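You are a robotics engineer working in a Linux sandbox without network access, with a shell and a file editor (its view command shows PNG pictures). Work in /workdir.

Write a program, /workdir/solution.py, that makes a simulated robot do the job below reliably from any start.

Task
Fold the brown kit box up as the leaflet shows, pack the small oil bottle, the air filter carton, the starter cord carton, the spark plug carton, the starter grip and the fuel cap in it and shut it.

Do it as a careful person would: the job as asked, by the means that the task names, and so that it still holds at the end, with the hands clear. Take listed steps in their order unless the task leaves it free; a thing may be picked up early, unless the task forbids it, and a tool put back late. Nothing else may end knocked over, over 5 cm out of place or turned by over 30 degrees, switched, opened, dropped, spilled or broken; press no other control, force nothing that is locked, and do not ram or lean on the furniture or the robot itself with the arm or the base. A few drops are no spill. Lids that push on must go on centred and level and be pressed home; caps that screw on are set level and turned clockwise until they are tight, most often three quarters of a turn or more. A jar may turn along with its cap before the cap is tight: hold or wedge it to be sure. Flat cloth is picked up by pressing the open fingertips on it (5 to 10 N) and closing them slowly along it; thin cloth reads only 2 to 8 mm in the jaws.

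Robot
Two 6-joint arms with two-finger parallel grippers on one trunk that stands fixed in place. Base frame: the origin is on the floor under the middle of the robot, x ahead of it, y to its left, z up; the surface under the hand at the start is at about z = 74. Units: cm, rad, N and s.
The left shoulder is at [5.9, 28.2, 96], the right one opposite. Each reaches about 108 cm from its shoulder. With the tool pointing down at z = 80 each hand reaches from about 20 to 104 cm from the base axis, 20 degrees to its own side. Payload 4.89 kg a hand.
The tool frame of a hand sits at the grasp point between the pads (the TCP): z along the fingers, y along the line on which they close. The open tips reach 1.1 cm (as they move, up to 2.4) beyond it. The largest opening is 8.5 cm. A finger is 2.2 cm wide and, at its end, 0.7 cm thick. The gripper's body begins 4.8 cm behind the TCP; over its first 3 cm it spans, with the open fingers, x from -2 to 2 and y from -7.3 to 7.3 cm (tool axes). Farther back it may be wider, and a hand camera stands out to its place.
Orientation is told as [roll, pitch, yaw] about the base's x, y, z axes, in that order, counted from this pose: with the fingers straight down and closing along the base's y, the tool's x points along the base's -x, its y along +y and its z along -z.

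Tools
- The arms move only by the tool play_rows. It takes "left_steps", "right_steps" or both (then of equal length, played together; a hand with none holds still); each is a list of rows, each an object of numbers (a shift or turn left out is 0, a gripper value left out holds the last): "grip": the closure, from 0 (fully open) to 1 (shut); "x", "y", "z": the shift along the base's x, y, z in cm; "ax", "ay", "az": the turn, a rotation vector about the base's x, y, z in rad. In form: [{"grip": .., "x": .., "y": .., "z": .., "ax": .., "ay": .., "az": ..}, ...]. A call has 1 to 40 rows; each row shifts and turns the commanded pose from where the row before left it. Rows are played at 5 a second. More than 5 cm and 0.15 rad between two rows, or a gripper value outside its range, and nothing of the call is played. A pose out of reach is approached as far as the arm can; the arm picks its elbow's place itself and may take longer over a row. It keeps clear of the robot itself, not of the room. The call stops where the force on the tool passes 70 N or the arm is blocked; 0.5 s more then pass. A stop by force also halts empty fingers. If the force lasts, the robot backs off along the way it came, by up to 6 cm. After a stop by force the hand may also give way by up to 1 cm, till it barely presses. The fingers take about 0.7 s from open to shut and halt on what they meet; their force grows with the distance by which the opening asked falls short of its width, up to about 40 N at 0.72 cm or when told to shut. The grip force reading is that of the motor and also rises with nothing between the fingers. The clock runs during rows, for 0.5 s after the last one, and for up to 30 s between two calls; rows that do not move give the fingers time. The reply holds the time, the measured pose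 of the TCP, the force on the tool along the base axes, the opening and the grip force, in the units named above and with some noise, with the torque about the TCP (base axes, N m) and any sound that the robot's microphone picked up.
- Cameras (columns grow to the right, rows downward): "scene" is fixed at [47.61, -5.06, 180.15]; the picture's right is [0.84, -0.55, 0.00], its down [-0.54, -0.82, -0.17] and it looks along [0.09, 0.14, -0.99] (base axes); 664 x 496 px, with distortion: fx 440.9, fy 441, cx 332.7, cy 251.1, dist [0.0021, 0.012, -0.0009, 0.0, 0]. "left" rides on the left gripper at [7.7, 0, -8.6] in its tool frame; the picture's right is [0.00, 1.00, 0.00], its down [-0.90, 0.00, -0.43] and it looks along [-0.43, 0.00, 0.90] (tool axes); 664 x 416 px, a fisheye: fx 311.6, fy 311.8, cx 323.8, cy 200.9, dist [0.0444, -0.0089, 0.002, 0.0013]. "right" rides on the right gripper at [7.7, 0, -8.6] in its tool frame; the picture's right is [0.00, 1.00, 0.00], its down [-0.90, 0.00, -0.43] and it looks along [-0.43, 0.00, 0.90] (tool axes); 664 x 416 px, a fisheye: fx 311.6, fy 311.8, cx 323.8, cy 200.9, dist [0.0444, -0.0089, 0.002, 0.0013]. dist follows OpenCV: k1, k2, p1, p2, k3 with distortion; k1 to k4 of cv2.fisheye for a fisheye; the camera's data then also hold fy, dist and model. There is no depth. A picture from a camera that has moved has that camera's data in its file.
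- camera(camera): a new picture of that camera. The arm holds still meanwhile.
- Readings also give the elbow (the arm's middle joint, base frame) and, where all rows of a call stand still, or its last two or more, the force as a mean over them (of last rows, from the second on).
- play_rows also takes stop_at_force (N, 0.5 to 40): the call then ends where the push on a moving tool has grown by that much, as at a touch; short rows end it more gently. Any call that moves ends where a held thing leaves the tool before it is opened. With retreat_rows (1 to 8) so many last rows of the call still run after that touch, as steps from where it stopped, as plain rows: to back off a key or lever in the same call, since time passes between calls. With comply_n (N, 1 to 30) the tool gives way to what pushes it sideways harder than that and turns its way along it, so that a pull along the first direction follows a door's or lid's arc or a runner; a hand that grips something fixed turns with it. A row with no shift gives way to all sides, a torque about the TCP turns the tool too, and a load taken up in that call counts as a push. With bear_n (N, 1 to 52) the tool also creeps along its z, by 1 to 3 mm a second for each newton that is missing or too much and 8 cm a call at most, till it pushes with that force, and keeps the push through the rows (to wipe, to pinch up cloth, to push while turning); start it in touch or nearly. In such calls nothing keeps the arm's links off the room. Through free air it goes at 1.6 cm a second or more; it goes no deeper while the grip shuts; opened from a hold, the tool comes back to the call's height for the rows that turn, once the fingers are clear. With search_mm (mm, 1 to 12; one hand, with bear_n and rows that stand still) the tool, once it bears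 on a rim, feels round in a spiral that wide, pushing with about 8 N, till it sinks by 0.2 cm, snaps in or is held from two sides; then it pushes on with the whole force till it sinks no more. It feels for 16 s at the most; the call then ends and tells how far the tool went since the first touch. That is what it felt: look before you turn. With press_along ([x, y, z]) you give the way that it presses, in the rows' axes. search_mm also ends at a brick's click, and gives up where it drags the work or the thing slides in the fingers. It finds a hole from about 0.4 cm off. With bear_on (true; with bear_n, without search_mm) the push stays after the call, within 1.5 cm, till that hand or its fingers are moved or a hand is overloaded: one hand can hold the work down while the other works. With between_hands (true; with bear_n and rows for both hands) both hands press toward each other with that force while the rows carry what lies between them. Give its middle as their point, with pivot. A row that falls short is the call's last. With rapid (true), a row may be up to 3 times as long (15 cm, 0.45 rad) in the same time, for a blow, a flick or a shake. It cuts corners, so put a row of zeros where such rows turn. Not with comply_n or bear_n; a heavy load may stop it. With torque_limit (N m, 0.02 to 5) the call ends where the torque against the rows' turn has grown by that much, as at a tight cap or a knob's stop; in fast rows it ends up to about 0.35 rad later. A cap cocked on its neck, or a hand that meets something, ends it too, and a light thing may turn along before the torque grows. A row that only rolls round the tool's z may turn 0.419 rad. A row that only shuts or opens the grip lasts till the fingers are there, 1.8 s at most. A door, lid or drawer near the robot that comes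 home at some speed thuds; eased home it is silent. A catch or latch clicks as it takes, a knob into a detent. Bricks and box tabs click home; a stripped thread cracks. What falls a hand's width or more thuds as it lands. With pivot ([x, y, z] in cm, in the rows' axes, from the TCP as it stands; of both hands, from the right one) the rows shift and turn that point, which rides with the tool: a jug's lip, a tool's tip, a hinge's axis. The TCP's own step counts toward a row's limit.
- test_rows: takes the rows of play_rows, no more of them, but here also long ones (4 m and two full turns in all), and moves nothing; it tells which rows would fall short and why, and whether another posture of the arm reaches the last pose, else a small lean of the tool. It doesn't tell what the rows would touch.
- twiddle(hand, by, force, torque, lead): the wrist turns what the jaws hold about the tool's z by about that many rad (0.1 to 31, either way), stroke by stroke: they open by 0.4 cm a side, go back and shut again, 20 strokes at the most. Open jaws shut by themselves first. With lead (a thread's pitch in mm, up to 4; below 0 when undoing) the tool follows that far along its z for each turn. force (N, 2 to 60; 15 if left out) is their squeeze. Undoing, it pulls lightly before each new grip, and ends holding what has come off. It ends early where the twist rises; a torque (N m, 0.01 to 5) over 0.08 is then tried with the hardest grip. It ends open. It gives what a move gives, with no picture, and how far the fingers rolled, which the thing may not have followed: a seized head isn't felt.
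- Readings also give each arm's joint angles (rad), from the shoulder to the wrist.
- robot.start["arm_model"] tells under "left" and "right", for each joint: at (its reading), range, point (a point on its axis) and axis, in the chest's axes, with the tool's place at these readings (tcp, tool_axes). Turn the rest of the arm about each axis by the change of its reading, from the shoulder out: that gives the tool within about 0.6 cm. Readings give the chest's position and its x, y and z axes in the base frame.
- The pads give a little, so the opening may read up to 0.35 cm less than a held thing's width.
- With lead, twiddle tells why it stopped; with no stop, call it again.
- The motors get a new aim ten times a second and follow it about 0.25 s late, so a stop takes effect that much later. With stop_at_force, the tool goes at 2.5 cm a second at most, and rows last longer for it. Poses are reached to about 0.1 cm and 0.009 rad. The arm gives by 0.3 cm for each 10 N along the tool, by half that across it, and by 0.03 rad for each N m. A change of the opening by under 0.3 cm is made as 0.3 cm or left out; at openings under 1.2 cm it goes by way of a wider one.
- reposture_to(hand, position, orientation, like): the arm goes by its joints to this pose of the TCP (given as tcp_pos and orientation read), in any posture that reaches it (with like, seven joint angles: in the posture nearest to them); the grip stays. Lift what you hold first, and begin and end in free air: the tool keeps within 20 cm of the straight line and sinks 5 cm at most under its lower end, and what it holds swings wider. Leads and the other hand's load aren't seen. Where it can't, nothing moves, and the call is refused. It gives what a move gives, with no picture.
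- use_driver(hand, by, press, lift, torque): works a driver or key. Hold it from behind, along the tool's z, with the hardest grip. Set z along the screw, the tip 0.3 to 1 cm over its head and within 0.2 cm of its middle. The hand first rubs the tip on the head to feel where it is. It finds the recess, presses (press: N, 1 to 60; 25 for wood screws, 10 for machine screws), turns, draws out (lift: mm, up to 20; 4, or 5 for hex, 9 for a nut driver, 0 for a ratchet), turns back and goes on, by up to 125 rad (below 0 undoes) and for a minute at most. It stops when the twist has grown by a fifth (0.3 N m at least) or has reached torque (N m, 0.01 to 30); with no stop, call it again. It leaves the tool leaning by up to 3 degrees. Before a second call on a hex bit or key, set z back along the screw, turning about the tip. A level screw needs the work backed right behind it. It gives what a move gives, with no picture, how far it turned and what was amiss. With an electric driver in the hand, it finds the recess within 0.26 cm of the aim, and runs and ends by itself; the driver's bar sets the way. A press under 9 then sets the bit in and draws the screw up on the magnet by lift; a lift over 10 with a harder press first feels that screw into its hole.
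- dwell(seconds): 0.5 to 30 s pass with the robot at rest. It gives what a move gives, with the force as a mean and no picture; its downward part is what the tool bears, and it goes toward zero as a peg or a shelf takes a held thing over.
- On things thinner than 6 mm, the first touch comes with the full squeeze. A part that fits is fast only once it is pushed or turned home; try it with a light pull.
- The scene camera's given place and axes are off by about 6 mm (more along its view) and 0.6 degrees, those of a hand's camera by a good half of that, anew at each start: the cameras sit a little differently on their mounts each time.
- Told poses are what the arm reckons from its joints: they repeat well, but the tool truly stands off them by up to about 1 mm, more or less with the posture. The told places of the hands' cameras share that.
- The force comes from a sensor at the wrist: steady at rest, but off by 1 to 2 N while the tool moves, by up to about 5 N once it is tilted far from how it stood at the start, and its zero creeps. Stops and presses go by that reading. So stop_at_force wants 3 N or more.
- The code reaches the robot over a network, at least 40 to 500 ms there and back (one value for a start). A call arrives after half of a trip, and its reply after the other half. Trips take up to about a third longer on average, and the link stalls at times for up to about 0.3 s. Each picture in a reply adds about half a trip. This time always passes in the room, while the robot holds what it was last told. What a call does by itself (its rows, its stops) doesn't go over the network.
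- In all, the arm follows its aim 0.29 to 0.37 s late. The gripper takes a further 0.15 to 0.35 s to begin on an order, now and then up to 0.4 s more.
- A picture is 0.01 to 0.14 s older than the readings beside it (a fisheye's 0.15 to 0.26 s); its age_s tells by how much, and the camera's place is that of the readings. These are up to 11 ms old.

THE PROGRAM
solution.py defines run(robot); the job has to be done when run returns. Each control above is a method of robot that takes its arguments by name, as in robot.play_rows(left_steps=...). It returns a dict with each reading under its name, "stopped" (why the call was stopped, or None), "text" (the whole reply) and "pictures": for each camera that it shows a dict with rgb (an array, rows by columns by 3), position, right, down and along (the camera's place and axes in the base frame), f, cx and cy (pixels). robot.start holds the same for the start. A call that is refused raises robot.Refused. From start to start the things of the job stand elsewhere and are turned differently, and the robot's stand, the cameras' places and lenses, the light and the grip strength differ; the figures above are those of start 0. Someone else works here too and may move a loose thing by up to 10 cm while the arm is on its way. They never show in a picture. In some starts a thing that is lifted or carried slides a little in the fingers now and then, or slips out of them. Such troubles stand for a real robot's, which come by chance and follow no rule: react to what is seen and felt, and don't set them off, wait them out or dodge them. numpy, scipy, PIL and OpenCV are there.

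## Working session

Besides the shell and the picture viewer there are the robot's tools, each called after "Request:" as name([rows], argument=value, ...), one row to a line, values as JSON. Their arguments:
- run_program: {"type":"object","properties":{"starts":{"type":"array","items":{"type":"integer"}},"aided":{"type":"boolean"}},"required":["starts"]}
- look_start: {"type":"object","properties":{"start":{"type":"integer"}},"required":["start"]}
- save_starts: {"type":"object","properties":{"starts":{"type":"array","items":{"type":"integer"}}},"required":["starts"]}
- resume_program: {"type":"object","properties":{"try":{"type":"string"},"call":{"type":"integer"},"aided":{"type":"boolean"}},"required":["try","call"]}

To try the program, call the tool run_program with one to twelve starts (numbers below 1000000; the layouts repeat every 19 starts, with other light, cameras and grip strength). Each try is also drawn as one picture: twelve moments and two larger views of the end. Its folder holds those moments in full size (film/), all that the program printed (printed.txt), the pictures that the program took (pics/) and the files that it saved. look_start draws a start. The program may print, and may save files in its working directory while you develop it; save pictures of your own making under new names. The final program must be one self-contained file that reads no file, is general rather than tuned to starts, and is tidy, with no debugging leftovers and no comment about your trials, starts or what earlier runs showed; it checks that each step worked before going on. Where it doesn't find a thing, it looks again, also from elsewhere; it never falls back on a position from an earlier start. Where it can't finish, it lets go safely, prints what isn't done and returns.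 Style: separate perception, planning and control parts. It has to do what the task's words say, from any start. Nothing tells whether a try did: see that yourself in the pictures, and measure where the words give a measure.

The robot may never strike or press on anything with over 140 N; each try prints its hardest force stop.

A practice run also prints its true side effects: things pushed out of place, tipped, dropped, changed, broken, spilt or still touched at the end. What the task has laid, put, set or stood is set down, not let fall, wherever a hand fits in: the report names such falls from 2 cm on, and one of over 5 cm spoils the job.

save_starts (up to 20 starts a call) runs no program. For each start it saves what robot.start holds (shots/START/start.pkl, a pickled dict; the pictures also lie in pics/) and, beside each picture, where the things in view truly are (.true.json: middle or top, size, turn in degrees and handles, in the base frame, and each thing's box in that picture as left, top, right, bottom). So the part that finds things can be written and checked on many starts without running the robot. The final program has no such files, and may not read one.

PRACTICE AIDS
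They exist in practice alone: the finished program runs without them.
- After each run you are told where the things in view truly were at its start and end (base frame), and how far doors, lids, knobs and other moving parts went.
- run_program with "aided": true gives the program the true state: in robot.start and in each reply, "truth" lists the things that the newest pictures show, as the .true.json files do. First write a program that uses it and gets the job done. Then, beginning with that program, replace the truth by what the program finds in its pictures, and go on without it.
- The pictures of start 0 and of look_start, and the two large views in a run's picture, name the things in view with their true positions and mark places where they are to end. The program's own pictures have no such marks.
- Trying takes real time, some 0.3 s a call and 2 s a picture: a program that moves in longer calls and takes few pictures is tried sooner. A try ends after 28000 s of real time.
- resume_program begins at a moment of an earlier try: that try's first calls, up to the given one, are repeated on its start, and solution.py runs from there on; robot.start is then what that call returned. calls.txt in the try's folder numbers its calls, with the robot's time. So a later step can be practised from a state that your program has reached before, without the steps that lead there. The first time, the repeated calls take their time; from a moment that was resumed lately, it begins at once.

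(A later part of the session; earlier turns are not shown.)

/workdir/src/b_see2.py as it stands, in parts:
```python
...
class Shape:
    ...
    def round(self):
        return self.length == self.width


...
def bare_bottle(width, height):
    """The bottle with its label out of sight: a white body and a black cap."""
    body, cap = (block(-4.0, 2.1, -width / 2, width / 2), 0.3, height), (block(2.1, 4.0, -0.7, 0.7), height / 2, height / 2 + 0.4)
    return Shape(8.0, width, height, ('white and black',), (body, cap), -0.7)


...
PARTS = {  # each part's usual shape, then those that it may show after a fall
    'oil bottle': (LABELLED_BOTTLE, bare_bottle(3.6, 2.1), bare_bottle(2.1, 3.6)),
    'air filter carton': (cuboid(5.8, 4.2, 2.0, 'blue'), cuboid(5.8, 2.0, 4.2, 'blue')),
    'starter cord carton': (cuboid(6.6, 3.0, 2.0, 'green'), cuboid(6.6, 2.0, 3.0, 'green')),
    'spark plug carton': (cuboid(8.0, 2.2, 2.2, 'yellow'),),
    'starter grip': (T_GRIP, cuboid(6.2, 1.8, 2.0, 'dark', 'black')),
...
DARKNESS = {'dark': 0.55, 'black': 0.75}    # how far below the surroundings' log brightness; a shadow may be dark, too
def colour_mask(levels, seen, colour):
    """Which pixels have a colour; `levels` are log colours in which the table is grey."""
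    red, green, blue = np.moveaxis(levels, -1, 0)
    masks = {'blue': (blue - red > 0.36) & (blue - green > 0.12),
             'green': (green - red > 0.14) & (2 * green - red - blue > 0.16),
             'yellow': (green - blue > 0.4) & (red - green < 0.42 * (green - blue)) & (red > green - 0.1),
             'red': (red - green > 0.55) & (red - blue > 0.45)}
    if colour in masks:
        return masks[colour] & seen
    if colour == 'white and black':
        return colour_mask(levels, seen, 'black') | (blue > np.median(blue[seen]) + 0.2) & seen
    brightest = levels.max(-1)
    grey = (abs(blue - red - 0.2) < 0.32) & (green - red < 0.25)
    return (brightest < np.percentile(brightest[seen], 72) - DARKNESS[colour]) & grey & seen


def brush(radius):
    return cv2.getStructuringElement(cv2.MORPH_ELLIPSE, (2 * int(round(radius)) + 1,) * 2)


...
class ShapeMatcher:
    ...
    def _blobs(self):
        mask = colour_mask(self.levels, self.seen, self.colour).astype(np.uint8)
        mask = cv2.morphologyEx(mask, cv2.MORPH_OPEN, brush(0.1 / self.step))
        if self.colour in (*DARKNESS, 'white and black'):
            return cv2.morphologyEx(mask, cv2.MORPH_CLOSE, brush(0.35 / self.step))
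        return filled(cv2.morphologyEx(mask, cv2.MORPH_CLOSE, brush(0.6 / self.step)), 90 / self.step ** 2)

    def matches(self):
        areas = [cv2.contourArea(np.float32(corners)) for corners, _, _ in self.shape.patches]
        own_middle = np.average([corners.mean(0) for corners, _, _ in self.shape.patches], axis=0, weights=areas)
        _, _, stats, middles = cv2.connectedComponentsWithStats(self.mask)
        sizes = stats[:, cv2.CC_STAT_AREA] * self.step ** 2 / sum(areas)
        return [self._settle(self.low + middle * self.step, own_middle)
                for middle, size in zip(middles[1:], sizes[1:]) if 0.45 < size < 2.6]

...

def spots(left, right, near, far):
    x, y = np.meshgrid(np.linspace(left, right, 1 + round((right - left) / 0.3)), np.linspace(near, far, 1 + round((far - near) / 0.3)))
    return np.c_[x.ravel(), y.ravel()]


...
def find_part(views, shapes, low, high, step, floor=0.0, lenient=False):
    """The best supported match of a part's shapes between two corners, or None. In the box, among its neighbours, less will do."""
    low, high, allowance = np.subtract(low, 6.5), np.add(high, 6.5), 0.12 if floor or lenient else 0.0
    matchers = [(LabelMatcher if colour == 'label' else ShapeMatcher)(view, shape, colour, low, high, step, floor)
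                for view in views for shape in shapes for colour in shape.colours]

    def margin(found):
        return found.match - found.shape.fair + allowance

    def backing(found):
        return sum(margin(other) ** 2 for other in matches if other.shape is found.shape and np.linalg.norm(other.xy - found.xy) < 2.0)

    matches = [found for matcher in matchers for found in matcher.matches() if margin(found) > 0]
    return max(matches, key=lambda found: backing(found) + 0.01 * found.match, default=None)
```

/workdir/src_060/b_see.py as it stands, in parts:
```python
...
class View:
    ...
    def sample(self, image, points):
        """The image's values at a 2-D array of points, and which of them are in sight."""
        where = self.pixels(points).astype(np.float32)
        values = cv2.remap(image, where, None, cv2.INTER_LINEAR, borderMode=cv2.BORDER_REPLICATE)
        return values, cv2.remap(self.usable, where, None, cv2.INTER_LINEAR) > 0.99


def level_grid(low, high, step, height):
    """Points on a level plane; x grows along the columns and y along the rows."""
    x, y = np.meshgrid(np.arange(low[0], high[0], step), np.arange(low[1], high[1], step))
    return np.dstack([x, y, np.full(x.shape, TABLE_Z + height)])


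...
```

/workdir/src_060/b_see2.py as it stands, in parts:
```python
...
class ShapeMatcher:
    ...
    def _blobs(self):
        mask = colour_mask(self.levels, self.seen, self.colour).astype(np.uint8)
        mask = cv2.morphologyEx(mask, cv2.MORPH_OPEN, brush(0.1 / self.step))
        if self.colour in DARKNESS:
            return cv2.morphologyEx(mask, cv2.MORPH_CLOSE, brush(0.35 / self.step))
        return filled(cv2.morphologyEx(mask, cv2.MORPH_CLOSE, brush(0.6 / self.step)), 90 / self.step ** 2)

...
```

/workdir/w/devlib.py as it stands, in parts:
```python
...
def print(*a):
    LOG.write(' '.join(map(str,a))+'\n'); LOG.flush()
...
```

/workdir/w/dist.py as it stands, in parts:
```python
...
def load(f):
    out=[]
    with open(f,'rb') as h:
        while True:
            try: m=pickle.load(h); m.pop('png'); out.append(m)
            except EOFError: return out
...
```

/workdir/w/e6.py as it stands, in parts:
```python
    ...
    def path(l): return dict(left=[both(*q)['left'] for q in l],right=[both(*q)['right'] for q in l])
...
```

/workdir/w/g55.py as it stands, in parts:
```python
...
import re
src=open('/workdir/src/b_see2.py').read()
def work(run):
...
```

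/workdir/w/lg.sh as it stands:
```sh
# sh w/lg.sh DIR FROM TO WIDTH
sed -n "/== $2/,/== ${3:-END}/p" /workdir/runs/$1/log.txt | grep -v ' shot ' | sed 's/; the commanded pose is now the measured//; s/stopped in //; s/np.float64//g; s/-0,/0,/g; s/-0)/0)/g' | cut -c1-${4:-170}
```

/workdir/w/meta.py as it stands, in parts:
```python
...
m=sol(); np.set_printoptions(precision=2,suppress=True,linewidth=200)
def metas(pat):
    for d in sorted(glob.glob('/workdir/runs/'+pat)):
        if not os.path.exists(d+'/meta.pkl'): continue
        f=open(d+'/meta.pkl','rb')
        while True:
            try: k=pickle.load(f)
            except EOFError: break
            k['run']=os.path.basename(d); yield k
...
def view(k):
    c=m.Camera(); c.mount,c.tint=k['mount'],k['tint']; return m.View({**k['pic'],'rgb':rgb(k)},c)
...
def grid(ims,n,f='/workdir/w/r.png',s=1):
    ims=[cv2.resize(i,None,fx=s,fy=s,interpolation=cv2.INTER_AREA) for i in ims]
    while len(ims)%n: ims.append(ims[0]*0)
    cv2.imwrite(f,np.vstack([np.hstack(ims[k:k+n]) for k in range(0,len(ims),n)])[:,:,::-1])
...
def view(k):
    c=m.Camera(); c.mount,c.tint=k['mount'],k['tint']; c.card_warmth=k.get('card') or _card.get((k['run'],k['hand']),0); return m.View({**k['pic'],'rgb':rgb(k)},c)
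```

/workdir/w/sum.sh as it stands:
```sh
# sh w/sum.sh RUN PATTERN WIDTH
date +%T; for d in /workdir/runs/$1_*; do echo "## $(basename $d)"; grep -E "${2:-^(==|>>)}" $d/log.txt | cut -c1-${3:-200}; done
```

Request:
run_program(starts=[71,72,73,74], aided=true)

```text
start 71: the program ran to its end; ended at 270 s after 89 calls; force stops 3, the hardest at 70 N; side effects: starter cord carton was let fall 3 cm into its place; starter grip was let fall 3 cm into its place; picture: runs/061_start71/film.png
truly, at the start (base frame, cm): brown kit box middle [70.7, 8.8, 74.1], turned -177.0 degrees; small oil bottle middle [60.9, -34.9, 75.0], turned 138.0 degrees; brown kit box inside top [70.7, 8.6, 74.3], turned -177.0 degrees; air filter carton middle [71.6, 36.2, 75.0], turned -86.0 degrees; starter cord carton middle [66.6, 48.0, 75.0], turned -164.0 degrees; spark plug carton middle [54.9, 40.0, 75.1], turned 32.0 degrees; starter grip middle [53.9, -22.1, 74.9], turned 113.0 degrees; fuel cap middle [88.2, -27.0, 75.0], turned 113.0 degrees; brown kit box inner wall middle [69.8, 25.2, 74.1], turned to -0.0 degrees (shut 90.0, open 0.0); brown kit box right front ear middle [56.9, 18.8, 74.1], turned to -0.0 degrees (shut 90.0, open 0.0); brown kit box wall top middle [69.9, 22.4, 74.1], turned to -0.0 degrees (shut 90.0, open 0.0); brown kit box right lid wing middle [59.8, -13.1, 74.1], turned to 0.0 degrees (shut 90.0, open 0.0); brown kit box front wall middle [70.1, 19.5, 74.1], turned to -0.0 degrees (shut 90.0, open 0.0); brown kit box right back ear middle [58.1, -2.6, 74.1], turned to 0.0 degrees (shut 90.0, open 0.0); brown kit box lid middle [71.9, -12.1, 74.1], turned to 0.0 degrees (shut 90.0, open 0.0); brown kit box lid flap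 middle [72.5, -21.9, 74.1], turned to 0.0 degrees (shut 90.0, open 0.0)
truly, at the end (base frame, cm): 
truly, parts that move: brown kit box inner wall turns from 90 (shut) to 0 (open) degrees: -0 at the start, -0 to -0 on the way, -0 at the end; brown kit box right front ear turns from 90 (shut) to 0 (open) degrees: -0 at the start, -0 to -0 on the way, 0 at the end; brown kit box wall top turns from 90 (shut) to 0 (open) degrees: -0 at the start, -0 to -0 on the way, -0 at the end; brown kit box right lid wing turns from 90 (shut) to 0 (open) degrees: 0 at the start, 0 to 0 on the way, 0 at the end; brown kit box front wall turns from 90 (shut) to 0 (open) degrees: -0 at the start, -0 to -0 on the way, -0 at the end; brown kit box right back ear turns from 90 (shut) to 0 (open) degrees: 0 at the start, 0 to 0 on the way, 0 at the end; brown kit box lid turns from 90 (shut) to 0 (open) degrees: 0 at the start, 0 to 0 on the way, -0 at the end; brown kit box lid flap turns from 90 (shut) to 0 (open) degrees: 0 at the start, 0 to 0.1 on the way, 0.1 at the end
Stopped because dev stop. Not done: making room, squaring the blank, gathering the parts, folding the sides, folding the ears, folding the front wall, creasing the wings and the flap, raising the lid, packing, shutting the lid.

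start 72: the program ran to its end; ended at 259 s after 86 calls; force stops 4, the hardest at 70 N; side effects: starter cord carton was let fall 3 cm into its place; picture: runs/061_start72/film.png
truly, at the start (base frame, cm): brown kit box middle [55.2, -2.7, 74.1], turned -168.0 degrees; small oil bottle middle [41.1, -27.2, 75.0], turned 154.0 degrees; brown kit box inside top [55.2, -2.8, 74.3], turned -168.0 degrees; air filter carton middle [42.8, 35.9, 75.0], turned 148.0 degrees; starter cord carton middle [64.4, 40.8, 75.0], turned 111.0 degrees; spark plug carton middle [53.7, 35.1, 75.1], turned 10.0 degrees; starter grip middle [48.6, -43.2, 74.9], turned 166.0 degrees; fuel cap middle [40.9, -38.2, 75.0], turned -31.0 degrees; brown kit box right lid wing middle [47.8, -26.0, 74.1], turned to 0.0 degrees (shut 90.0, open 0.0); brown kit box inner wall middle [51.7, 13.4, 74.1], turned to -0.0 degrees (shut 90.0, open 0.0); brown kit box lid middle [59.6, -23.1, 74.1], turned to 0.0 degrees (shut 90.0, open 0.0); brown kit box wall top middle [52.3, 10.6, 74.1], turned to -0.0 degrees (shut 90.0, open 0.0); brown kit box right back ear middle [44.6, -15.9, 74.1], turned to 0.0 degrees (shut 90.0, open 0.0); brown kit box back wall middle [57.5, -13.1, 74.1], turned to -0.0 degrees (shut 90.0, open 0.0); brown kit box front wall middle [52.9, 7.8, 74.1], turned to -0.0 degrees (shut 90.0, open 0.0); brown kit box lid flap middle [61.7, -32.6, 74.1], turned to 0.0 degrees (shut 90.0, open 0.0)
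truly, at the end (base frame, cm): 
truly, parts that move: brown kit box right lid wing turns from 90 (shut) to 0 (open) degrees: 0 at the start, 0 to 0 on the way, 0 at the end; brown kit box inner wall turns from 90 (shut) to 0 (open) degrees: -0 at the start, -0 to -0 on the way, 0 at the end; brown kit box lid turns from 90 (shut) to 0 (open) degrees: 0 at the start, 0 to 0 on the way, -0 at the end; brown kit box wall top turns from 90 (shut) to 0 (open) degrees: -0 at the start, -0 to -0 on the way, -0 at the end; brown kit box right back ear turns from 90 (shut) to 0 (open) degrees: 0 at the start, 0 to 0 on the way, 0 at the end; brown kit box back wall turns from 90 (shut) to 0 (open) degrees: -0 at the start, -0 to -0 on the way, -0 at the end; brown kit box front wall turns from 90 (shut) to 0 (open) degrees: -0 at the start, -0 to -0 on the way, -0 at the end; brown kit box lid flap turns from 90 (shut) to 0 (open) degrees: 0 at the start, 0 to 0 on the way, 0 at the end
Stopped because dev stop. Not done: making room, squaring the blank, gathering the parts, folding the sides, folding the ears, folding the front wall, creasing the wings and the flap, raising the lid, packing, shutting the lid.

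start 73: the program ran to its end; ended at 263 s after 90 calls; force stops 2, the hardest at 91 N; side effects: none; picture: runs/061_start73/film.png
truly, at the start (base frame, cm): brown kit box middle [74.1, -6.5, 74.1], turned 22.0 degrees; small oil bottle middle [67.9, -31.9, 75.0], turned -151.0 degrees; brown kit box inside top [74.0, -6.3, 74.3], turned 22.0 degrees; air filter carton middle [72.5, 53.1, 75.0], turned 77.0 degrees; starter cord carton middle [80.3, 41.0, 75.0], turned 154.0 degrees; spark plug carton middle [60.0, 43.5, 75.1], turned -44.0 degrees; starter grip middle [57.3, -27.4, 74.9], turned -34.0 degrees; fuel cap middle [93.4, -27.9, 75.0], turned 100.0 degrees; brown kit box left front ear middle [65.9, -21.4, 74.1], turned to -0.0 degrees (shut 90.0, open 0.0); brown kit box front wall middle [78.1, -16.4, 74.1], turned to -0.0 degrees (shut 90.0, open 0.0); brown kit box wall top middle [79.2, -19.1, 74.1], turned to -0.0 degrees (shut 90.0, open 0.0); brown kit box inner wall middle [80.3, -21.7, 74.1], turned to -0.0 degrees (shut 90.0, open 0.0); brown kit box left side middle [61.8, -11.5, 74.1], turned to 0.0 degrees (shut 90.0, open 0.0); brown kit box lid flap middle [62.4, 21.9, 74.1], turned to 0.0 degrees (shut 90.0, open 0.0); brown kit box left back ear middle [57.8, -1.6, 74.1], turned to 0.0 degrees (shut 90.0, open 0.0); brown kit box right front ear middle [90.4, -11.4, 74.1], turned to -0.0 degrees (shut 90.0, open 0.0)
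truly, at the end (base frame, cm): brown kit box middle [74.1, -6.5, 74.1], turned 22.0 degrees; small oil bottle middle [67.7, -32.9, 75.8], turned -177.0 degrees; brown kit box inside top [74.0, -6.3, 74.3], turned 22.0 degrees; air filter carton middle [72.5, 54.8, 76.1], turned 0.0 degrees; starter cord carton middle [75.0, 42.7, 75.5], turned 175.0 degrees; spark plug carton middle [60.0, 43.5, 75.1], turned -44.0 degrees; starter grip middle [65.5, -28.5, 75.5], turned 0.0 degrees; fuel cap middle [75.4, -33.1, 75.0], turned -113.0 degrees; brown kit box inner wall middle [80.3, -21.7, 74.1], turned to -0.0 degrees (shut 90.0, open 0.0); brown kit box wall top middle [79.2, -19.1, 74.1], turned to -0.0 degrees (shut 90.0, open 0.0); brown kit box left front ear middle [65.9, -21.4, 74.1], turned to -0.0 degrees (shut 90.0, open 0.0); brown kit box front wall middle [78.1, -16.4, 74.1], turned to -0.0 degrees (shut 90.0, open 0.0); brown kit box right lid wing middle [77.2, 17.8, 74.1], turned to 0.0 degrees (shut 90.0, open 0.0); brown kit box lid flap middle [62.4, 21.9, 74.1], turned to 0.0 degrees (shut 90.0, open 0.0); brown kit box left side middle [61.8, -11.5, 74.1], turned to 0.0 degrees (shut 90.0, open 0.0); brown kit box right front ear middle [90.4, -11.4, 74.1], turned to -0.0 degrees (shut 90.0, open 0.0)
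truly, parts that move: brown kit box left front ear turns from 90 (shut) to 0 (open) degrees: -0 at the start, -0 to -0 on the way, -0 at the end; brown kit box front wall turns from 90 (shut) to 0 (open) degrees: -0 at the start, -0 to -0 on the way, -0 at the end; brown kit box wall top turns from 90 (shut) to 0 (open) degrees: -0 at the start, -0 to -0 on the way, -0 at the end; brown kit box inner wall turns from 90 (shut) to 0 (open) degrees: -0 at the start, -0 to -0 on the way, -0 at the end; brown kit box left side turns from 90 (shut) to 0 (open) degrees: 0 at the start, 0 to 0 on the way, 0 at the end; brown kit box lid flap turns from 90 (shut) to 0 (open) degrees: 0 at the start, 0 to 0 on the way, 0 at the end; brown kit box left back ear turns from 90 (shut) to 0 (open) degrees: 0 at the start, 0 to 0 on the way, 0 at the end; brown kit box right front ear turns from 90 (shut) to 0 (open) degrees: -0 at the start, -0 to -0 on the way, -0 at the end
Stopped because dev stop. Not done: making room, squaring the blank, gathering the parts, folding the sides, folding the ears, folding the front wall, creasing the wings and the flap, raising the lid, packing, shutting the lid.

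start 74: the program ran to its end; ended at 51 s after 24 calls; force stops 0; side effects: kit oil was dropped, not set down; small oil bottle was let fall 11 cm into its place; picture: runs/061_start74/film.png
truly, at the start (base frame, cm): brown kit box middle [74.3, -5.8, 74.1], turned -164.0 degrees; small oil bottle middle [75.1, -48.9, 75.0], turned -97.0 degrees; brown kit box inside top [74.3, -6.0, 74.3], turned -164.0 degrees; air filter carton middle [87.3, 24.4, 75.0], turned 102.0 degrees; starter cord carton middle [55.8, 32.2, 75.0], turned -1.0 degrees; spark plug carton middle [96.6, 30.0, 75.1], turned 126.0 degrees; starter grip middle [54.5, -26.7, 74.9], turned 87.0 degrees; fuel cap middle [82.2, -42.7, 75.0], turned 102.0 degrees; brown kit box right back ear middle [64.6, -19.8, 74.1], turned to 0.0 degrees (shut 90.0, open 0.0); brown kit box right side middle [61.6, -9.5, 74.1], turned to 0.0 degrees (shut 90.0, open 0.0); brown kit box inner wall middle [69.7, 10.0, 74.1], turned to -0.0 degrees (shut 90.0, open 0.0); brown kit box right lid wing middle [68.5, -29.6, 74.1], turned to 0.0 degrees (shut 90.0, open 0.0); brown kit box wall top middle [70.5, 7.2, 74.1], turned to -0.0 degrees (shut 90.0, open 0.0); brown kit box front wall middle [71.3, 4.5, 74.1], turned to -0.0 degrees (shut 90.0, open 0.0); brown kit box right front ear middle [58.6, 0.8, 74.1], turned to -0.0 degrees (shut 90.0, open 0.0); brown kit box left front ear middle [84.0, 8.2, 74.1], turned to -0.0 degrees (shut 90.0, open 0.0)
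truly, at the end (base frame, cm): brown kit box middle [74.3, -5.8, 74.1], turned -164.0 degrees; small oil bottle middle [63.4, -46.4, 75.0], turned -92.0 degrees; brown kit box inside top [74.3, -6.0, 74.3], turned -164.0 degrees; air filter carton middle [87.3, 24.4, 75.0], turned 102.0 degrees; starter cord carton middle [55.8, 32.2, 75.0], turned -1.0 degrees; spark plug carton middle [96.6, 30.0, 75.1], turned 126.0 degrees; starter grip middle [54.5, -26.7, 74.9], turned 87.0 degrees; fuel cap middle [82.2, -42.7, 75.0], turned 102.0 degrees; brown kit box lid flap middle [82.8, -35.3, 74.1], turned to 0.0 degrees (shut 90.0, open 0.0); brown kit box right lid wing middle [68.5, -29.6, 74.1], turned to 0.0 degrees (shut 90.0, open 0.0); brown kit box lid middle [80.1, -25.9, 74.1], turned to 0.0 degrees (shut 90.0, open 0.0); brown kit box right back ear middle [64.6, -19.8, 74.1], turned to 0.0 degrees (shut 90.0, open 0.0); brown kit box left lid wing middle [91.9, -22.9, 74.1], turned to 0.0 degrees (shut 90.0, open 0.0); brown kit box back wall middle [77.3, -16.1, 74.1], turned to -0.0 degrees (shut 90.0, open 0.0); brown kit box inner wall middle [69.7, 10.0, 74.1], turned to -0.0 degrees (shut 90.0, open 0.0); brown kit box left front ear middle [84.0, 8.2, 74.1], turned to -0.0 degrees (shut 90.0, open 0.0)
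truly, parts that move: brown kit box right back ear turns from 90 (shut) to 0 (open) degrees: 0 at the start, 0 to 0 on the way, 0 at the end; brown kit box right side turns from 90 (shut) to 0 (open) degrees: 0 at the start, 0 to 0 on the way, 0 at the end; brown kit box inner wall turns from 90 (shut) to 0 (open) degrees: -0 at the start, -0 to -0 on the way, -0 at the end; brown kit box right lid wing turns from 90 (shut) to 0 (open) degrees: 0 at the start, 0 to 0 on the way, 0 at the end; brown kit box wall top turns from 90 (shut) to 0 (open) degrees: -0 at the start, -0 to -0 on the way, -0 at the end; brown kit box front wall turns from 90 (shut) to 0 (open) degrees: -0 at the start, -0 to -0 on the way, -0 at the end; brown kit box right front ear turns from 90 (shut) to 0 (open) degrees: -0 at the start, -0 to -0 on the way, -0 at the end; brown kit box left front ear turns from 90 (shut) to 0 (open) degrees: -0 at the start, -0 to -0 on the way, -0 at the end
Stopped because right hand out of reach, approached as far as the arm can: row 7 (row 7: joint 3 at its end (1 is at the shoulder); short by 1.9 cm and 0.0 rad). Not done: making room, squaring the blank, gathering the parts, folding the sides, folding the ears, folding the front wall, creasing the wings and the flap, raising the lid, packing, shutting the lid.
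```

```bash
cd /workdir; sh w/sum.sh 061 '>> (DROPPED|TROUBLE|SEARCH|GAP|BUMP|find.*(#|NONE))' 150 | sed 's/np.float64//g'
```

```text
15:39:58
## 061_start71
>> DROPPED oil bottle [63.8, -18.2, 75.3] 0
>> TROUBLE air filter carton stopped in row 32 (left hand): the force on the tool passed its limit at 70 N (the readings are from after the stop); the
>> TROUBLE starter cord carton stopped in row 23 (left hand): the force on the tool passed its limit at 70 N (the readings are from after the stop); t
>> TROUBLE starter grip stopped in row 29 (right hand): the force on the tool passed its limit at 70 N (the readings are from after the stop); the com
>> DROPPED fuel cap [76.1, -32.9, 75.0] 180
>> SEARCH oil bottle 0 75.3 (0, array([-0.2,  0. ]), 0.94)
>> find oil bottle#0 -0.1,0.0,0/0.97 (array([ 8.35, 26.6 ,  1.3 ]), 4, 0)
>> GAP oil bottle 3.6 3.6
>> SEARCH air filter carton 90 76.1 (1, array([-0.1,  0.2]), 0.94)
>> find air filter carton#1 -0.0,0.1,1/0.92 (array([ -2.62, -28.57,   2.1 ]), -3, 90)
>> GAP air filter carton 2.0 1.99
>> SEARCH starter cord carton 90 75.5 (1, array([-0.1,  0.3]), 0.95)
>> find starter cord carton#1 -0.0,0.1,0/0.91 (array([  2.11, -40.46,   1.5 ]), -4, 90)
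>> GAP starter cord carton 2.0 1.96
>> SEARCH starter grip 90 75.5 (1, array([-0.6,  0.2]), 0.85)
>> find starter grip#1 -0.8,0.1,0/0.83 (array([ 6.73, 35.  ,  1.5 ]), -4, 90)
>> GAP starter grip 1.8 1.78
>> SEARCH fuel cap 180 75.0 (0, array([-0. ,  0.2]), 0.95)
>> find fuel cap#0 0.1,0.1,0/0.95 (array([-3.09, 41.98,  1.  ]), 67, 180)
>> GAP fuel cap 4.1 4.03
## 061_start72
>> TROUBLE oil bottle stopped in row 24 (right hand): the force on the tool passed its limit at 70 N (the readings are from after the stop); the comma
>> TROUBLE air filter carton stopped in row 39 (left hand): the force on the tool passed its limit at 70 N (the readings are from after the stop); the
>> TROUBLE starter cord carton stopped in row 34 (left hand): the force on the tool passed its limit at 70 N (the readings are from after the stop); t
>> DROPPED starter grip [51.5, -48.1, 75.5] 90
>> TROUBLE fuel cap stopped in row 23 (right hand): the force on the tool passed its limit at 70 N (the readings are from after the stop); the command
>> SEARCH oil bottle 90 76.1 (2, array([27.4, 29.1]), 0.72)
>> find oil bottle#2 0.2,-0.0,0/0.94 (array([ 9.61, 24.91,  2.1 ]), -9, 90)
>> GAP oil bottle 2.1 2.09
>> SEARCH air filter carton 0 75.0 (0, array([-0.4,  0.1]), 0.92)
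>> find air filter carton#0 0.0,0.0,0/0.95 (array([  6.4 , -44.41,   1.  ]), -44, 0)
>> GAP air filter carton 4.2 4.21
>> SEARCH starter cord carton 90 75.5 (1, array([-0.1,  0.3]), 0.97)
>> find starter cord carton#1 0.0,0.2,1/0.92 (array([-15.25, -42.74,   1.5 ]), -13, 90)
>> GAP starter cord carton 2.0 2.0
>> SEARCH starter grip 90 75.5 (1, array([34.3, 69.7]), 0.79)
>> find starter grip#1 -0.2,0.1,0/0.77 (array([13.29, 43.55,  1.5 ]), -16, 90)
>> BUMP starter grip
>> SEARCH fuel cap 180 75.0 (0, array([-0.3, -0.3]), 0.92)
>> find fuel cap#0 0.3,0.2,0/0.95 (array([11.85, 40.29,  1.  ]), 34, 180)
>> BUMP fuel cap
## 061_start73
>> DROPPED oil bottle [67.7, -33.0, 75.8] 90
>> DROPPED air filter carton [72.7, 54.4, 76.1] 90
>> TROUBLE starter cord carton stopped in row 24 (left hand): the force on the tool passed its limit at 91 N (the readings are from after the stop); t
>> TROUBLE starter grip stopped in row 25 (right hand): the force on the tool passed its limit at 70 N (the readings are from after the stop); the com
>> DROPPED fuel cap [75.7, -33.3, 75.1] 164
>> SEARCH oil bottle 90 75.8 (1, array([39.7, 28.7]), 0.79)
>> find oil bottle#2 -0.5,0.1,0/0.74 (array([ 15.89, -22.17,   1.8 ]), -18, 90)
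>> GAP oil bottle 2.1 2.12
>> SEARCH air filter carton 90 76.1 (0, array([0. , 1.4]), 0.94)
>> find air filter carton#1 -0.1,0.2,1/0.88 (array([-21.89,  57.12,   2.1 ]), -23, 90)
>> GAP air filter carton 2.0 1.99
>> SEARCH starter cord carton 90 75.5 (1, array([-0.1,  0.1]), 0.96)
>> find starter cord carton#1 -0.0,0.2,0/0.92 (array([-19.6 ,  44.98,   1.5 ]), -26, 90)
>> GAP starter cord carton 2.0 1.95
>> SEARCH starter grip 90 75.5 (1, array([ 0.1, -0.1]), 0.85)
>> find starter grip#1 0.3,0.1,0/0.87 (array([ 16.26, -17.26,   1.5 ]), -22, 90)
>> GAP starter grip 1.8 1.81
>> SEARCH fuel cap 164 75.1 (0, array([ 0.1, -0.1]), 0.95)
>> find fuel cap#0 0.1,0.2,0/0.94 (array([  8.61, -25.49,   1.1 ]), 45, 164)
>> GAP fuel cap 4.1 4.24
## 061_start74
>> TROUBLE oil bottle right hand out of reach, approached as far as the arm can: row 11 (row 11: joint 3 at its end (1 is at the shoulder); short by 0
```

```bash
cd /workdir/w; cat > t2.py <<'P'
from meta import *
ims=[]
for run,name in (('061_start72','oil bottle'),('061_start73','oil bottle'),('059_start70','oil bottle'),('061_start72','starter grip')):
    K=list(metas(run)); t=K[-1]['truth']['small oil bottle' if 'oil' in name else name]; c=np.array(t['centre'])
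    K=[k for k in K if np.linalg.norm(np.array(k['truth'].get('small oil bottle' if 'oil' in name else name,{'centre':[0,0,0]})['centre'])-c)<1 and k['hand']=='right' and ('look_round' in k['by'] or '_tumble' in k['by'])]
    row=[]
    for k in K:
        v=view(k); im,seen=v.sample(v.rgb,m.level_grid(c[:2]-9,c[:2]+9,0.08,2.0))
        if seen.mean()>.6 and len(row)<7: row.append(im.astype(np.uint8))
    ims+=row+[row[0]*0]*(7-len(row))
grid(ims,7)
P
python t2.py
```

```text
(no output)
```

View /workdir/w/r.png

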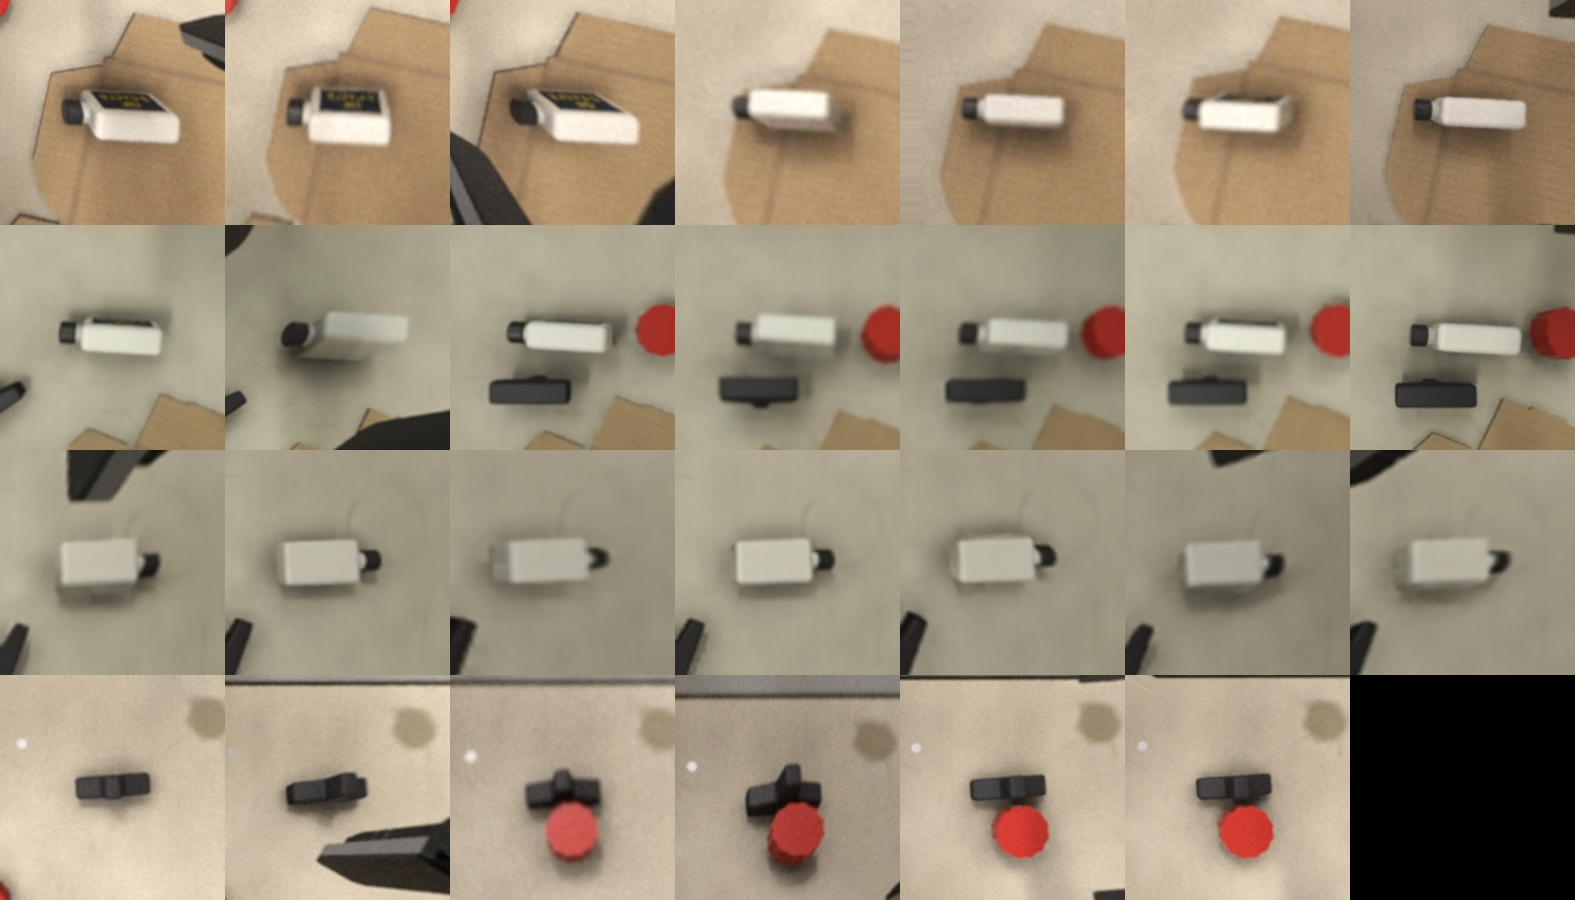

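```bash
cd /workdir/w; python - <<'P'
from meta import *
import glob,pickle
seen={}
for d in sorted(glob.glob('/workdir/runs/05[1-3]_*')):
    try: s=pickle.load(open(d+'/state_square_blank.pkl','rb'))
    except Exception: continue
    i=int(d.split('start')[1])%19
    if i in seen or 'box leaflet' not in s['truth']: continue
    seen[i]=1; L=s['truth']['box leaflet']; e=s['edge']
    far=[(round(v[0]-e),round(v[1])) for v in s['parts'].values() if v[0]-e>30]
    print(i,round(e),round(L['centre'][0]-e,1),L['centre'][1],L['yaw'],L['size'],far)
P
```

```text
5 35 50.7 -2.9 -90.0 [42.0, 19.3, 26.5] [(38, 26), (37, -33)]
12 40 53.9 17.7 -77.0 [42.0, 19.3, 26.5] [(38, 50), (35, 40), (33, -26)]
13 40 48.9 2.2 -97.0 [42.0, 19.3, 26.5] [(39, 44), (42, -32)]
15 35 50.1 0.1 -89.0 [42.0, 19.3, 26.5] []
7 39 51.5 5.9 -83.0 [42.0, 19.3, 26.5] []
10 44 51.1 -2.3 -97.0 [42.0, 19.3, 26.5] [(34, 40)]
9 54 51.9 19.4 -70.0 [42.0, 19.3, 26.5] [(48, -32), (40, 48)]
```

```bash
cd /workdir; python - <<'P'
import sys,re
sys.path.insert(0,'/workdir/w'); from ed import *
f='b_see2.py'
sub(f,'''    if colour == 'white and black':
        return colour_mask(levels, seen, 'black') | (blue > np.median(blue[seen]) + 0.2) & seen
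''','')
sub(f,"if self.colour in (*DARKNESS, 'white and black'):","if self.colour in DARKNESS:")
sub(f,"('white and black',), (body, cap), -0.7)","('white',), (body, cap), -0.7, 0.78)")
sub(f,'''def spots(left''','''class BareBottleMatcher(ShapeMatcher):
    """Matches what is lighter than its surroundings, together with what is much darker."""

    def _blobs(self):
        shade = np.clip(40 * (self.levels[..., 2] - np.median(self.levels[self.seen, 2])) + 128, 0, 255).astype(np.uint8)
        contrast = (shade.astype(float) - cv2.medianBlur(shade, int(11.0 / self.step) | 1)) / 40
        light, dark = (cv2.morphologyEx(mask.astype(np.uint8), cv2.MORPH_OPEN, brush(size / self.step))
                       for mask, size in ((contrast > 0.16, 0.6), (contrast < -0.6, 0.3)))
        near = cv2.dilate(light, brush(2.2 / self.step))
        return cv2.morphologyEx(light | dark & near, cv2.MORPH_CLOSE, brush(0.5 / self.step)) * self.seen


def spots(left''')
sub(f,"""    matchers = [(LabelMatcher if colour == 'label' else ShapeMatcher)(view, shape, colour, low, high, step, floor)""","""    matchers = [{'label': LabelMatcher, 'white': BareBottleMatcher}.get(colour, ShapeMatcher)(view, shape, colour, low, high, step, floor)""")
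P
cd w; cat > t3.py <<'P'
from meta import *
import sys
from multiprocessing import Pool
def allm(views,shapes,lo,hi,step,floor=0):
    lo,hi=np.subtract(lo,6.5),np.add(hi,6.5)
    return [(i,j,f) for i,v in enumerate(views) for j,sh in enumerate(shapes) for c in sh.colours for f in {'label':m.LabelMatcher,'white':m.BareBottleMatcher}.get(c,m.ShapeMatcher)(v,sh,c,lo,hi,step,floor).matches() if f.match>.66]
def job(a):
    run,name,last=a
    K=list(metas(run)); S=[k for k in K if 'look_round' in k['by']]; S=S[-6:] if last else S[:6]
    for k in S: k['mount'],k['tint']=[(q['mount'],q['tint']) for q in K if q['hand']==k['hand']][-1]
    t=(S[-1] if last else K[7])['truth']['small oil bottle' if 'oil' in name else name]; c=np.array(t['centre'][:2]); e=K[-1]['edge']
    M=allm([view(k) for k in S],m.PARTS[name],(e,-62),(e+65,62),.16)
    return run,name,t['tilt'],'true',[(j,round(f.match,2),round(float(np.linalg.norm(f.xy-c)),1)) for i,j,f in M if np.linalg.norm(f.xy-c)<3],'false',[(j,round(f.match,2),round(f.x-e),round(f.y)) for i,j,f in M if np.linalg.norm(f.xy-c)>=3 and f.match>.72]
J=[('061_start72','oil bottle',1),('061_start73','oil bottle',1),('059_start70','oil bottle',1)]+[(f'061_start{i}','starter grip',1) for i in (71,72,73)]+[('059_start70','fuel cap',1)]
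J+=[(os.path.basename(d),n,0) for d in sorted(glob.glob('/workdir/runs/053_*')) for n in ('oil bottle','starter grip')]
for r in Pool(8).map(job,J): print(*r)
P
time python t3.py
```

```text
061_start72 oil bottle 90 true [(2, 0.85, 0.1), (2, 0.67, 0.7)] false [(1, 0.76, 39, -10), (2, 0.72, 58, -19), (1, 0.76, 45, 17), (2, 0.72, 44, 15)]
061_start73 oil bottle 90 true [(2, 0.66, 0.3), (2, 0.71, 0.4)] false [(1, 0.73, 47, 28), (2, 0.73, 47, 26), (2, 0.75, 64, -5), (2, 0.74, 60, 35), (1, 0.73, 47, 24), (2, 0.85, 3, 21), (2, 0.72, 56, 31)]
059_start70 oil bottle 180 true [(2, 0.71, 0.3), (1, 0.69, 0.2), (2, 0.8, 0.1)] false [(2, 0.77, 61, 23), (2, 0.73, 58, -16), (1, 0.84, 4, -15), (2, 0.73, 3, -16)]
061_start71 starter grip 90 true [(0, 0.76, 0.5), (0, 0.78, 0.5), (1, 0.85, 0.3), (1, 0.76, 0.3), (0, 0.89, 0.4), (0, 0.75, 0.4), (1, 0.72, 0.2), (0, 0.67, 0.8), (0, 0.66, 0.6), (1, 0.85, 0.6), (1, 0.75, 0.6), (0, 0.78, 0.7), (0, 0.79, 0.7), (1, 0.85, 0.2), (1, 0.76, 0.2)] false [(0, 0.73, -1, 20)]
061_start72 starter grip 90 true [(1, 0.75, 0.2), (1, 0.74, 0.1)] false [(1, 0.79, 51, 22)]
061_start73 starter grip 90 true [(0, 0.74, 0.2), (0, 0.81, 0.3), (1, 0.83, 0.4), (1, 0.8, 0.3), (0, 0.89, 0.9), (1, 0.79, 1.2), (0, 0.7, 0.6), (1, 0.82, 0.3), (1, 0.85, 0.2), (0, 0.72, 0.4), (0, 0.77, 0.6), (1, 0.77, 0.2), (1, 0.83, 0.2)] false []
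059_start70 fuel cap 92 true [(1, 0.7, 0.3), (0, 0.73, 0.9), (1, 0.73, 0.2)] false []
053_start54 oil bottle 0 true [] false [(0, 0.93, 18, -32), (0, 0.9, 18, -32), (0, 0.92, 18, -32), (0, 0.94, 18, -32)]
053_start54 starter grip 0 true [(0, 0.79, 0.4), (0, 0.84, 0.3), (1, 0.77, 1.3), (1, 0.68, 0.8), (0, 0.83, 0.4), (1, 0.76, 1.4), (0, 0.75, 0.2), (0, 0.85, 0.1), (1, 0.68, 1.0), (0, 0.83, 0.2), (0, 0.84, 0.1), (1, 0.67, 0.9)] false [(0, 0.76, 0, 18)]
053_start56 oil bottle 0 true [(0, 0.89, 0.1), (0, 0.76, 0.1), (0, 0.91, 0.1), (0, 0.94, 0.1)] false [(1, 0.74, 41, 30), (2, 0.73, 3, -9), (2, 0.76, 36, 4)]
053_start56 starter grip 0 true [(0, 0.74, 0.2), (0, 0.86, 0.1), (1, 0.67, 1.1), (0, 0.82, 0.4), (0, 0.83, 0.3), (1, 0.73, 1.3), (1, 0.68, 0.8), (0, 0.87, 0.0), (0, 0.8, 0.1), (0, 0.7, 1.8), (0, 0.89, 0.1), (0, 0.83, 0.0), (1, 0.71, 0.5), (1, 0.67, 0.3)] false []
053_start60 oil bottle 0 true [(0, 0.92, 0.2), (0, 0.93, 0.2), (0, 0.93, 0.2), (0, 0.94, 0.0)] false [(2, 0.74, 65, -13), (2, 0.75, 64, 28), (1, 0.77, 50, 25)]
053_start60 starter grip 0 true [(0, 0.87, 0.2), (0, 0.78, 0.2), (1, 0.7, 0.4), (0, 0.89, 0.1), (0, 0.83, 0.2), (1, 0.71, 0.5), (1, 0.68, 0.4), (0, 0.87, 0.1), (0, 0.79, 0.1), (1, 0.72, 0.4), (0, 0.87, 0.1), (0, 0.81, 0.1), (1, 0.69, 0.5)] false []
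053_start61 oil bottle 0 true [(0, 0.92, 0.1), (0, 0.79, 0.2), (0, 0.96, 0.1)] false [(2, 0.77, 65, 9)]
053_start61 starter grip 0 true [(0, 0.82, 0.2), (0, 0.88, 0.2), (1, 0.69, 1.0), (0, 0.84, 0.2), (0, 0.81, 0.4), (1, 0.66, 0.9), (0, 0.89, 0.1), (0, 0.84, 0.1), (1, 0.71, 0.6), (1, 0.67, 0.5), (0, 0.91, 0.1), (0, 0.84, 0.1), (1, 0.72, 0.4), (1, 0.68, 0.4)] false []
053_start62 oil bottle 0 true [(0, 0.93, 0.2), (0, 0.95, 0.2)] false [(1, 0.73, 48, -13), (1, 0.74, 43, 13), (2, 0.76, 58, -23), (2, 0.79, 65, -11)]
053_start62 starter grip 0 true [(0, 0.81, 0.4), (0, 0.82, 0.4), (1, 0.78, 0.1), (1, 0.75, 0.1), (0, 0.85, 0.3), (0, 0.8, 0.3), (1, 0.76, 0.3), (1, 0.7, 0.2), (0, 0.83, 0.3), (0, 0.84, 0.3), (1, 0.69, 0.3), (0, 0.78, 0.3), (0, 0.85, 0.3), (1, 0.69, 0.3), (1, 0.67, 0.3)] false [(0, 0.75, 37, 59)]
053_start63 oil bottle 0 true [] false [(0, 0.93, 13, -35), (0, 0.86, 13, -35), (0, 0.96, 13, -35), (0, 0.93, 13, -35), (1, 0.74, 2, -20), (1, 0.78, 53, -18)]
053_start63 starter grip 0 true [(0, 0.83, 0.3), (0, 0.86, 0.4), (1, 0.82, 0.3), (1, 0.76, 0.1), (0, 0.86, 0.4), (0, 0.79, 0.6), (1, 0.78, 0.1), (1, 0.68, 0.2), (0, 0.83, 0.4), (0, 0.86, 0.4), (1, 0.76, 0.4), (1, 0.68, 0.2), (0, 0.81, 0.4), (0, 0.86, 0.4), (1, 0.72, 0.4), (1, 0.67, 0.3)] false []
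053_start65 oil bottle 0 true [(0, 0.95, 0.2), (0, 0.86, 0.3), (0, 0.94, 0.1), (0, 0.95, 0.2)] false [(1, 0.81, 52, -9), (1, 0.8, 40, -7), (2, 0.78, 51, -9), (2, 0.73, 39, -7), (2, 0.76, 66, 18), (2, 0.75, 57, -7), (1, 0.81, 12, 42), (2, 0.76, 38, -8), (2, 0.73, 60, 4)]
053_start65 starter grip 0 true [(0, 0.9, 0.2), (0, 0.83, 0.1), (1, 0.68, 0.4), (0, 0.85, 0.3), (0, 0.74, 0.3), (1, 0.68, 0.7), (0, 0.89, 0.3), (0, 0.79, 0.4), (1, 0.72, 0.3), (0, 0.89, 0.2), (0, 0.82, 0.2), (1, 0.71, 0.3), (1, 0.68, 0.3)] false []
053_start66 oil bottle 0 true [(0, 0.95, 0.1), (0, 0.94, 0.2), (0, 0.95, 0.3)] false [(2, 0.74, 50, 44), (2, 0.75, 10, -15)]
053_start66 starter grip 0 true [(0, 0.89, 0.2), (1, 0.69, 0.6), (0, 0.9, 0.2), (0, 0.82, 0.3), (1, 0.73, 0.7), (1, 0.68, 0.7), (0, 0.9, 0.2), (0, 0.82, 0.2), (1, 0.72, 0.7), (1, 0.67, 0.6), (0, 0.87, 0.1), (0, 0.86, 0.2), (1, 0.72, 0.7), (1, 0.68, 0.6)] false []
053_start67 oil bottle 0 true [] false [(2, 0.77, 59, 19), (0, 0.95, 15, -26), (1, 0.76, 50, -11), (0, 0.92, 15, -27), (1, 0.74, 65, 3), (2, 0.75, 62, 16), (0, 0.96, 15, -27), (2, 0.73, 46, 17), (1, 0.78, 4, 26), (2, 0.75, 4, 26), (0, 0.94, 15, -27), (2, 0.72, 3, -18)]
053_start67 starter grip 0 true [(0, 0.84, 0.1), (0, 0.88, 0.1), (1, 0.74, 0.6), (1, 0.7, 0.5), (0, 0.86, 0.2), (0, 0.82, 0.2), (1, 0.77, 0.5), (1, 0.71, 0.4), (0, 0.89, 0.1), (0, 0.83, 0.1), (1, 0.69, 0.5), (0, 0.85, 0.2), (0, 0.74, 0.3), (1, 0.73, 0.3), (0, 0.9, 0.1), (0, 0.83, 0.0), (1, 0.73, 0.5), (1, 0.69, 0.3)] false []
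053_start68 oil bottle 0 true [] false [(0, 0.94, 6, -19), (0, 0.87, 6, -19), (0, 0.95, 6, -19), (1, 0.76, 2, -24)]
053_start68 starter grip 0 true [(0, 0.8, 0.2), (0, 0.82, 0.2), (1, 0.77, 0.3), (1, 0.75, 0.4), (0, 0.81, 0.5), (0, 0.82, 0.2), (0, 0.85, 0.3), (1, 0.74, 0.4), (1, 0.72, 0.3), (0, 0.85, 0.2), (0, 0.86, 0.2), (1, 0.77, 0.3), (1, 0.74, 0.3)] false [(1, 0.77, 39, 59)]
053_start69 oil bottle 0 true [] false [(0, 0.86, 19, -26), (0, 0.8, 19, -26), (1, 0.73, 44, 28), (2, 0.77, 44, 27), (0, 0.89, 19, -26), (0, 0.91, 20, -26), (1, 0.76, 3, -22), (2, 0.76, 3, -23)]
053_start69 starter grip 0 true [(0, 0.87, 0.3), (0, 0.81, 0.2), (1, 0.72, 0.8), (1, 0.66, 0.7), (0, 0.86, 0.3), (1, 0.74, 0.6), (0, 0.8, 0.3), (0, 0.79, 0.1), (1, 0.68, 0.8), (0, 0.9, 0.2), (0, 0.79, 0.2), (1, 0.75, 0.7), (1, 0.67, 0.6)] false []
053_start70 oil bottle 0 true [] false [(0, 0.95, 26, -25), (0, 0.93, 27, -26), (2, 0.77, 60, 22), (2, 0.8, 17, 31), (0, 0.96, 26, -26), (0, 0.95, 26, -26), (1, 0.76, 42, -1)]
053_start70 starter grip 0 true [(0, 0.86, 0.1), (0, 0.86, 0.0), (1, 0.69, 0.7), (0, 0.88, 0.3), (0, 0.8, 0.3), (1, 0.66, 0.8), (0, 0.88, 0.3), (0, 0.82, 0.2), (1, 0.72, 0.3), (1, 0.68, 0.2), (0, 0.89, 0.2), (0, 0.84, 0.3), (1, 0.71, 0.3), (1, 0.66, 0.3)] false []
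real	0m48.243s
user	1m27.946s
sys	0m6.956s
```

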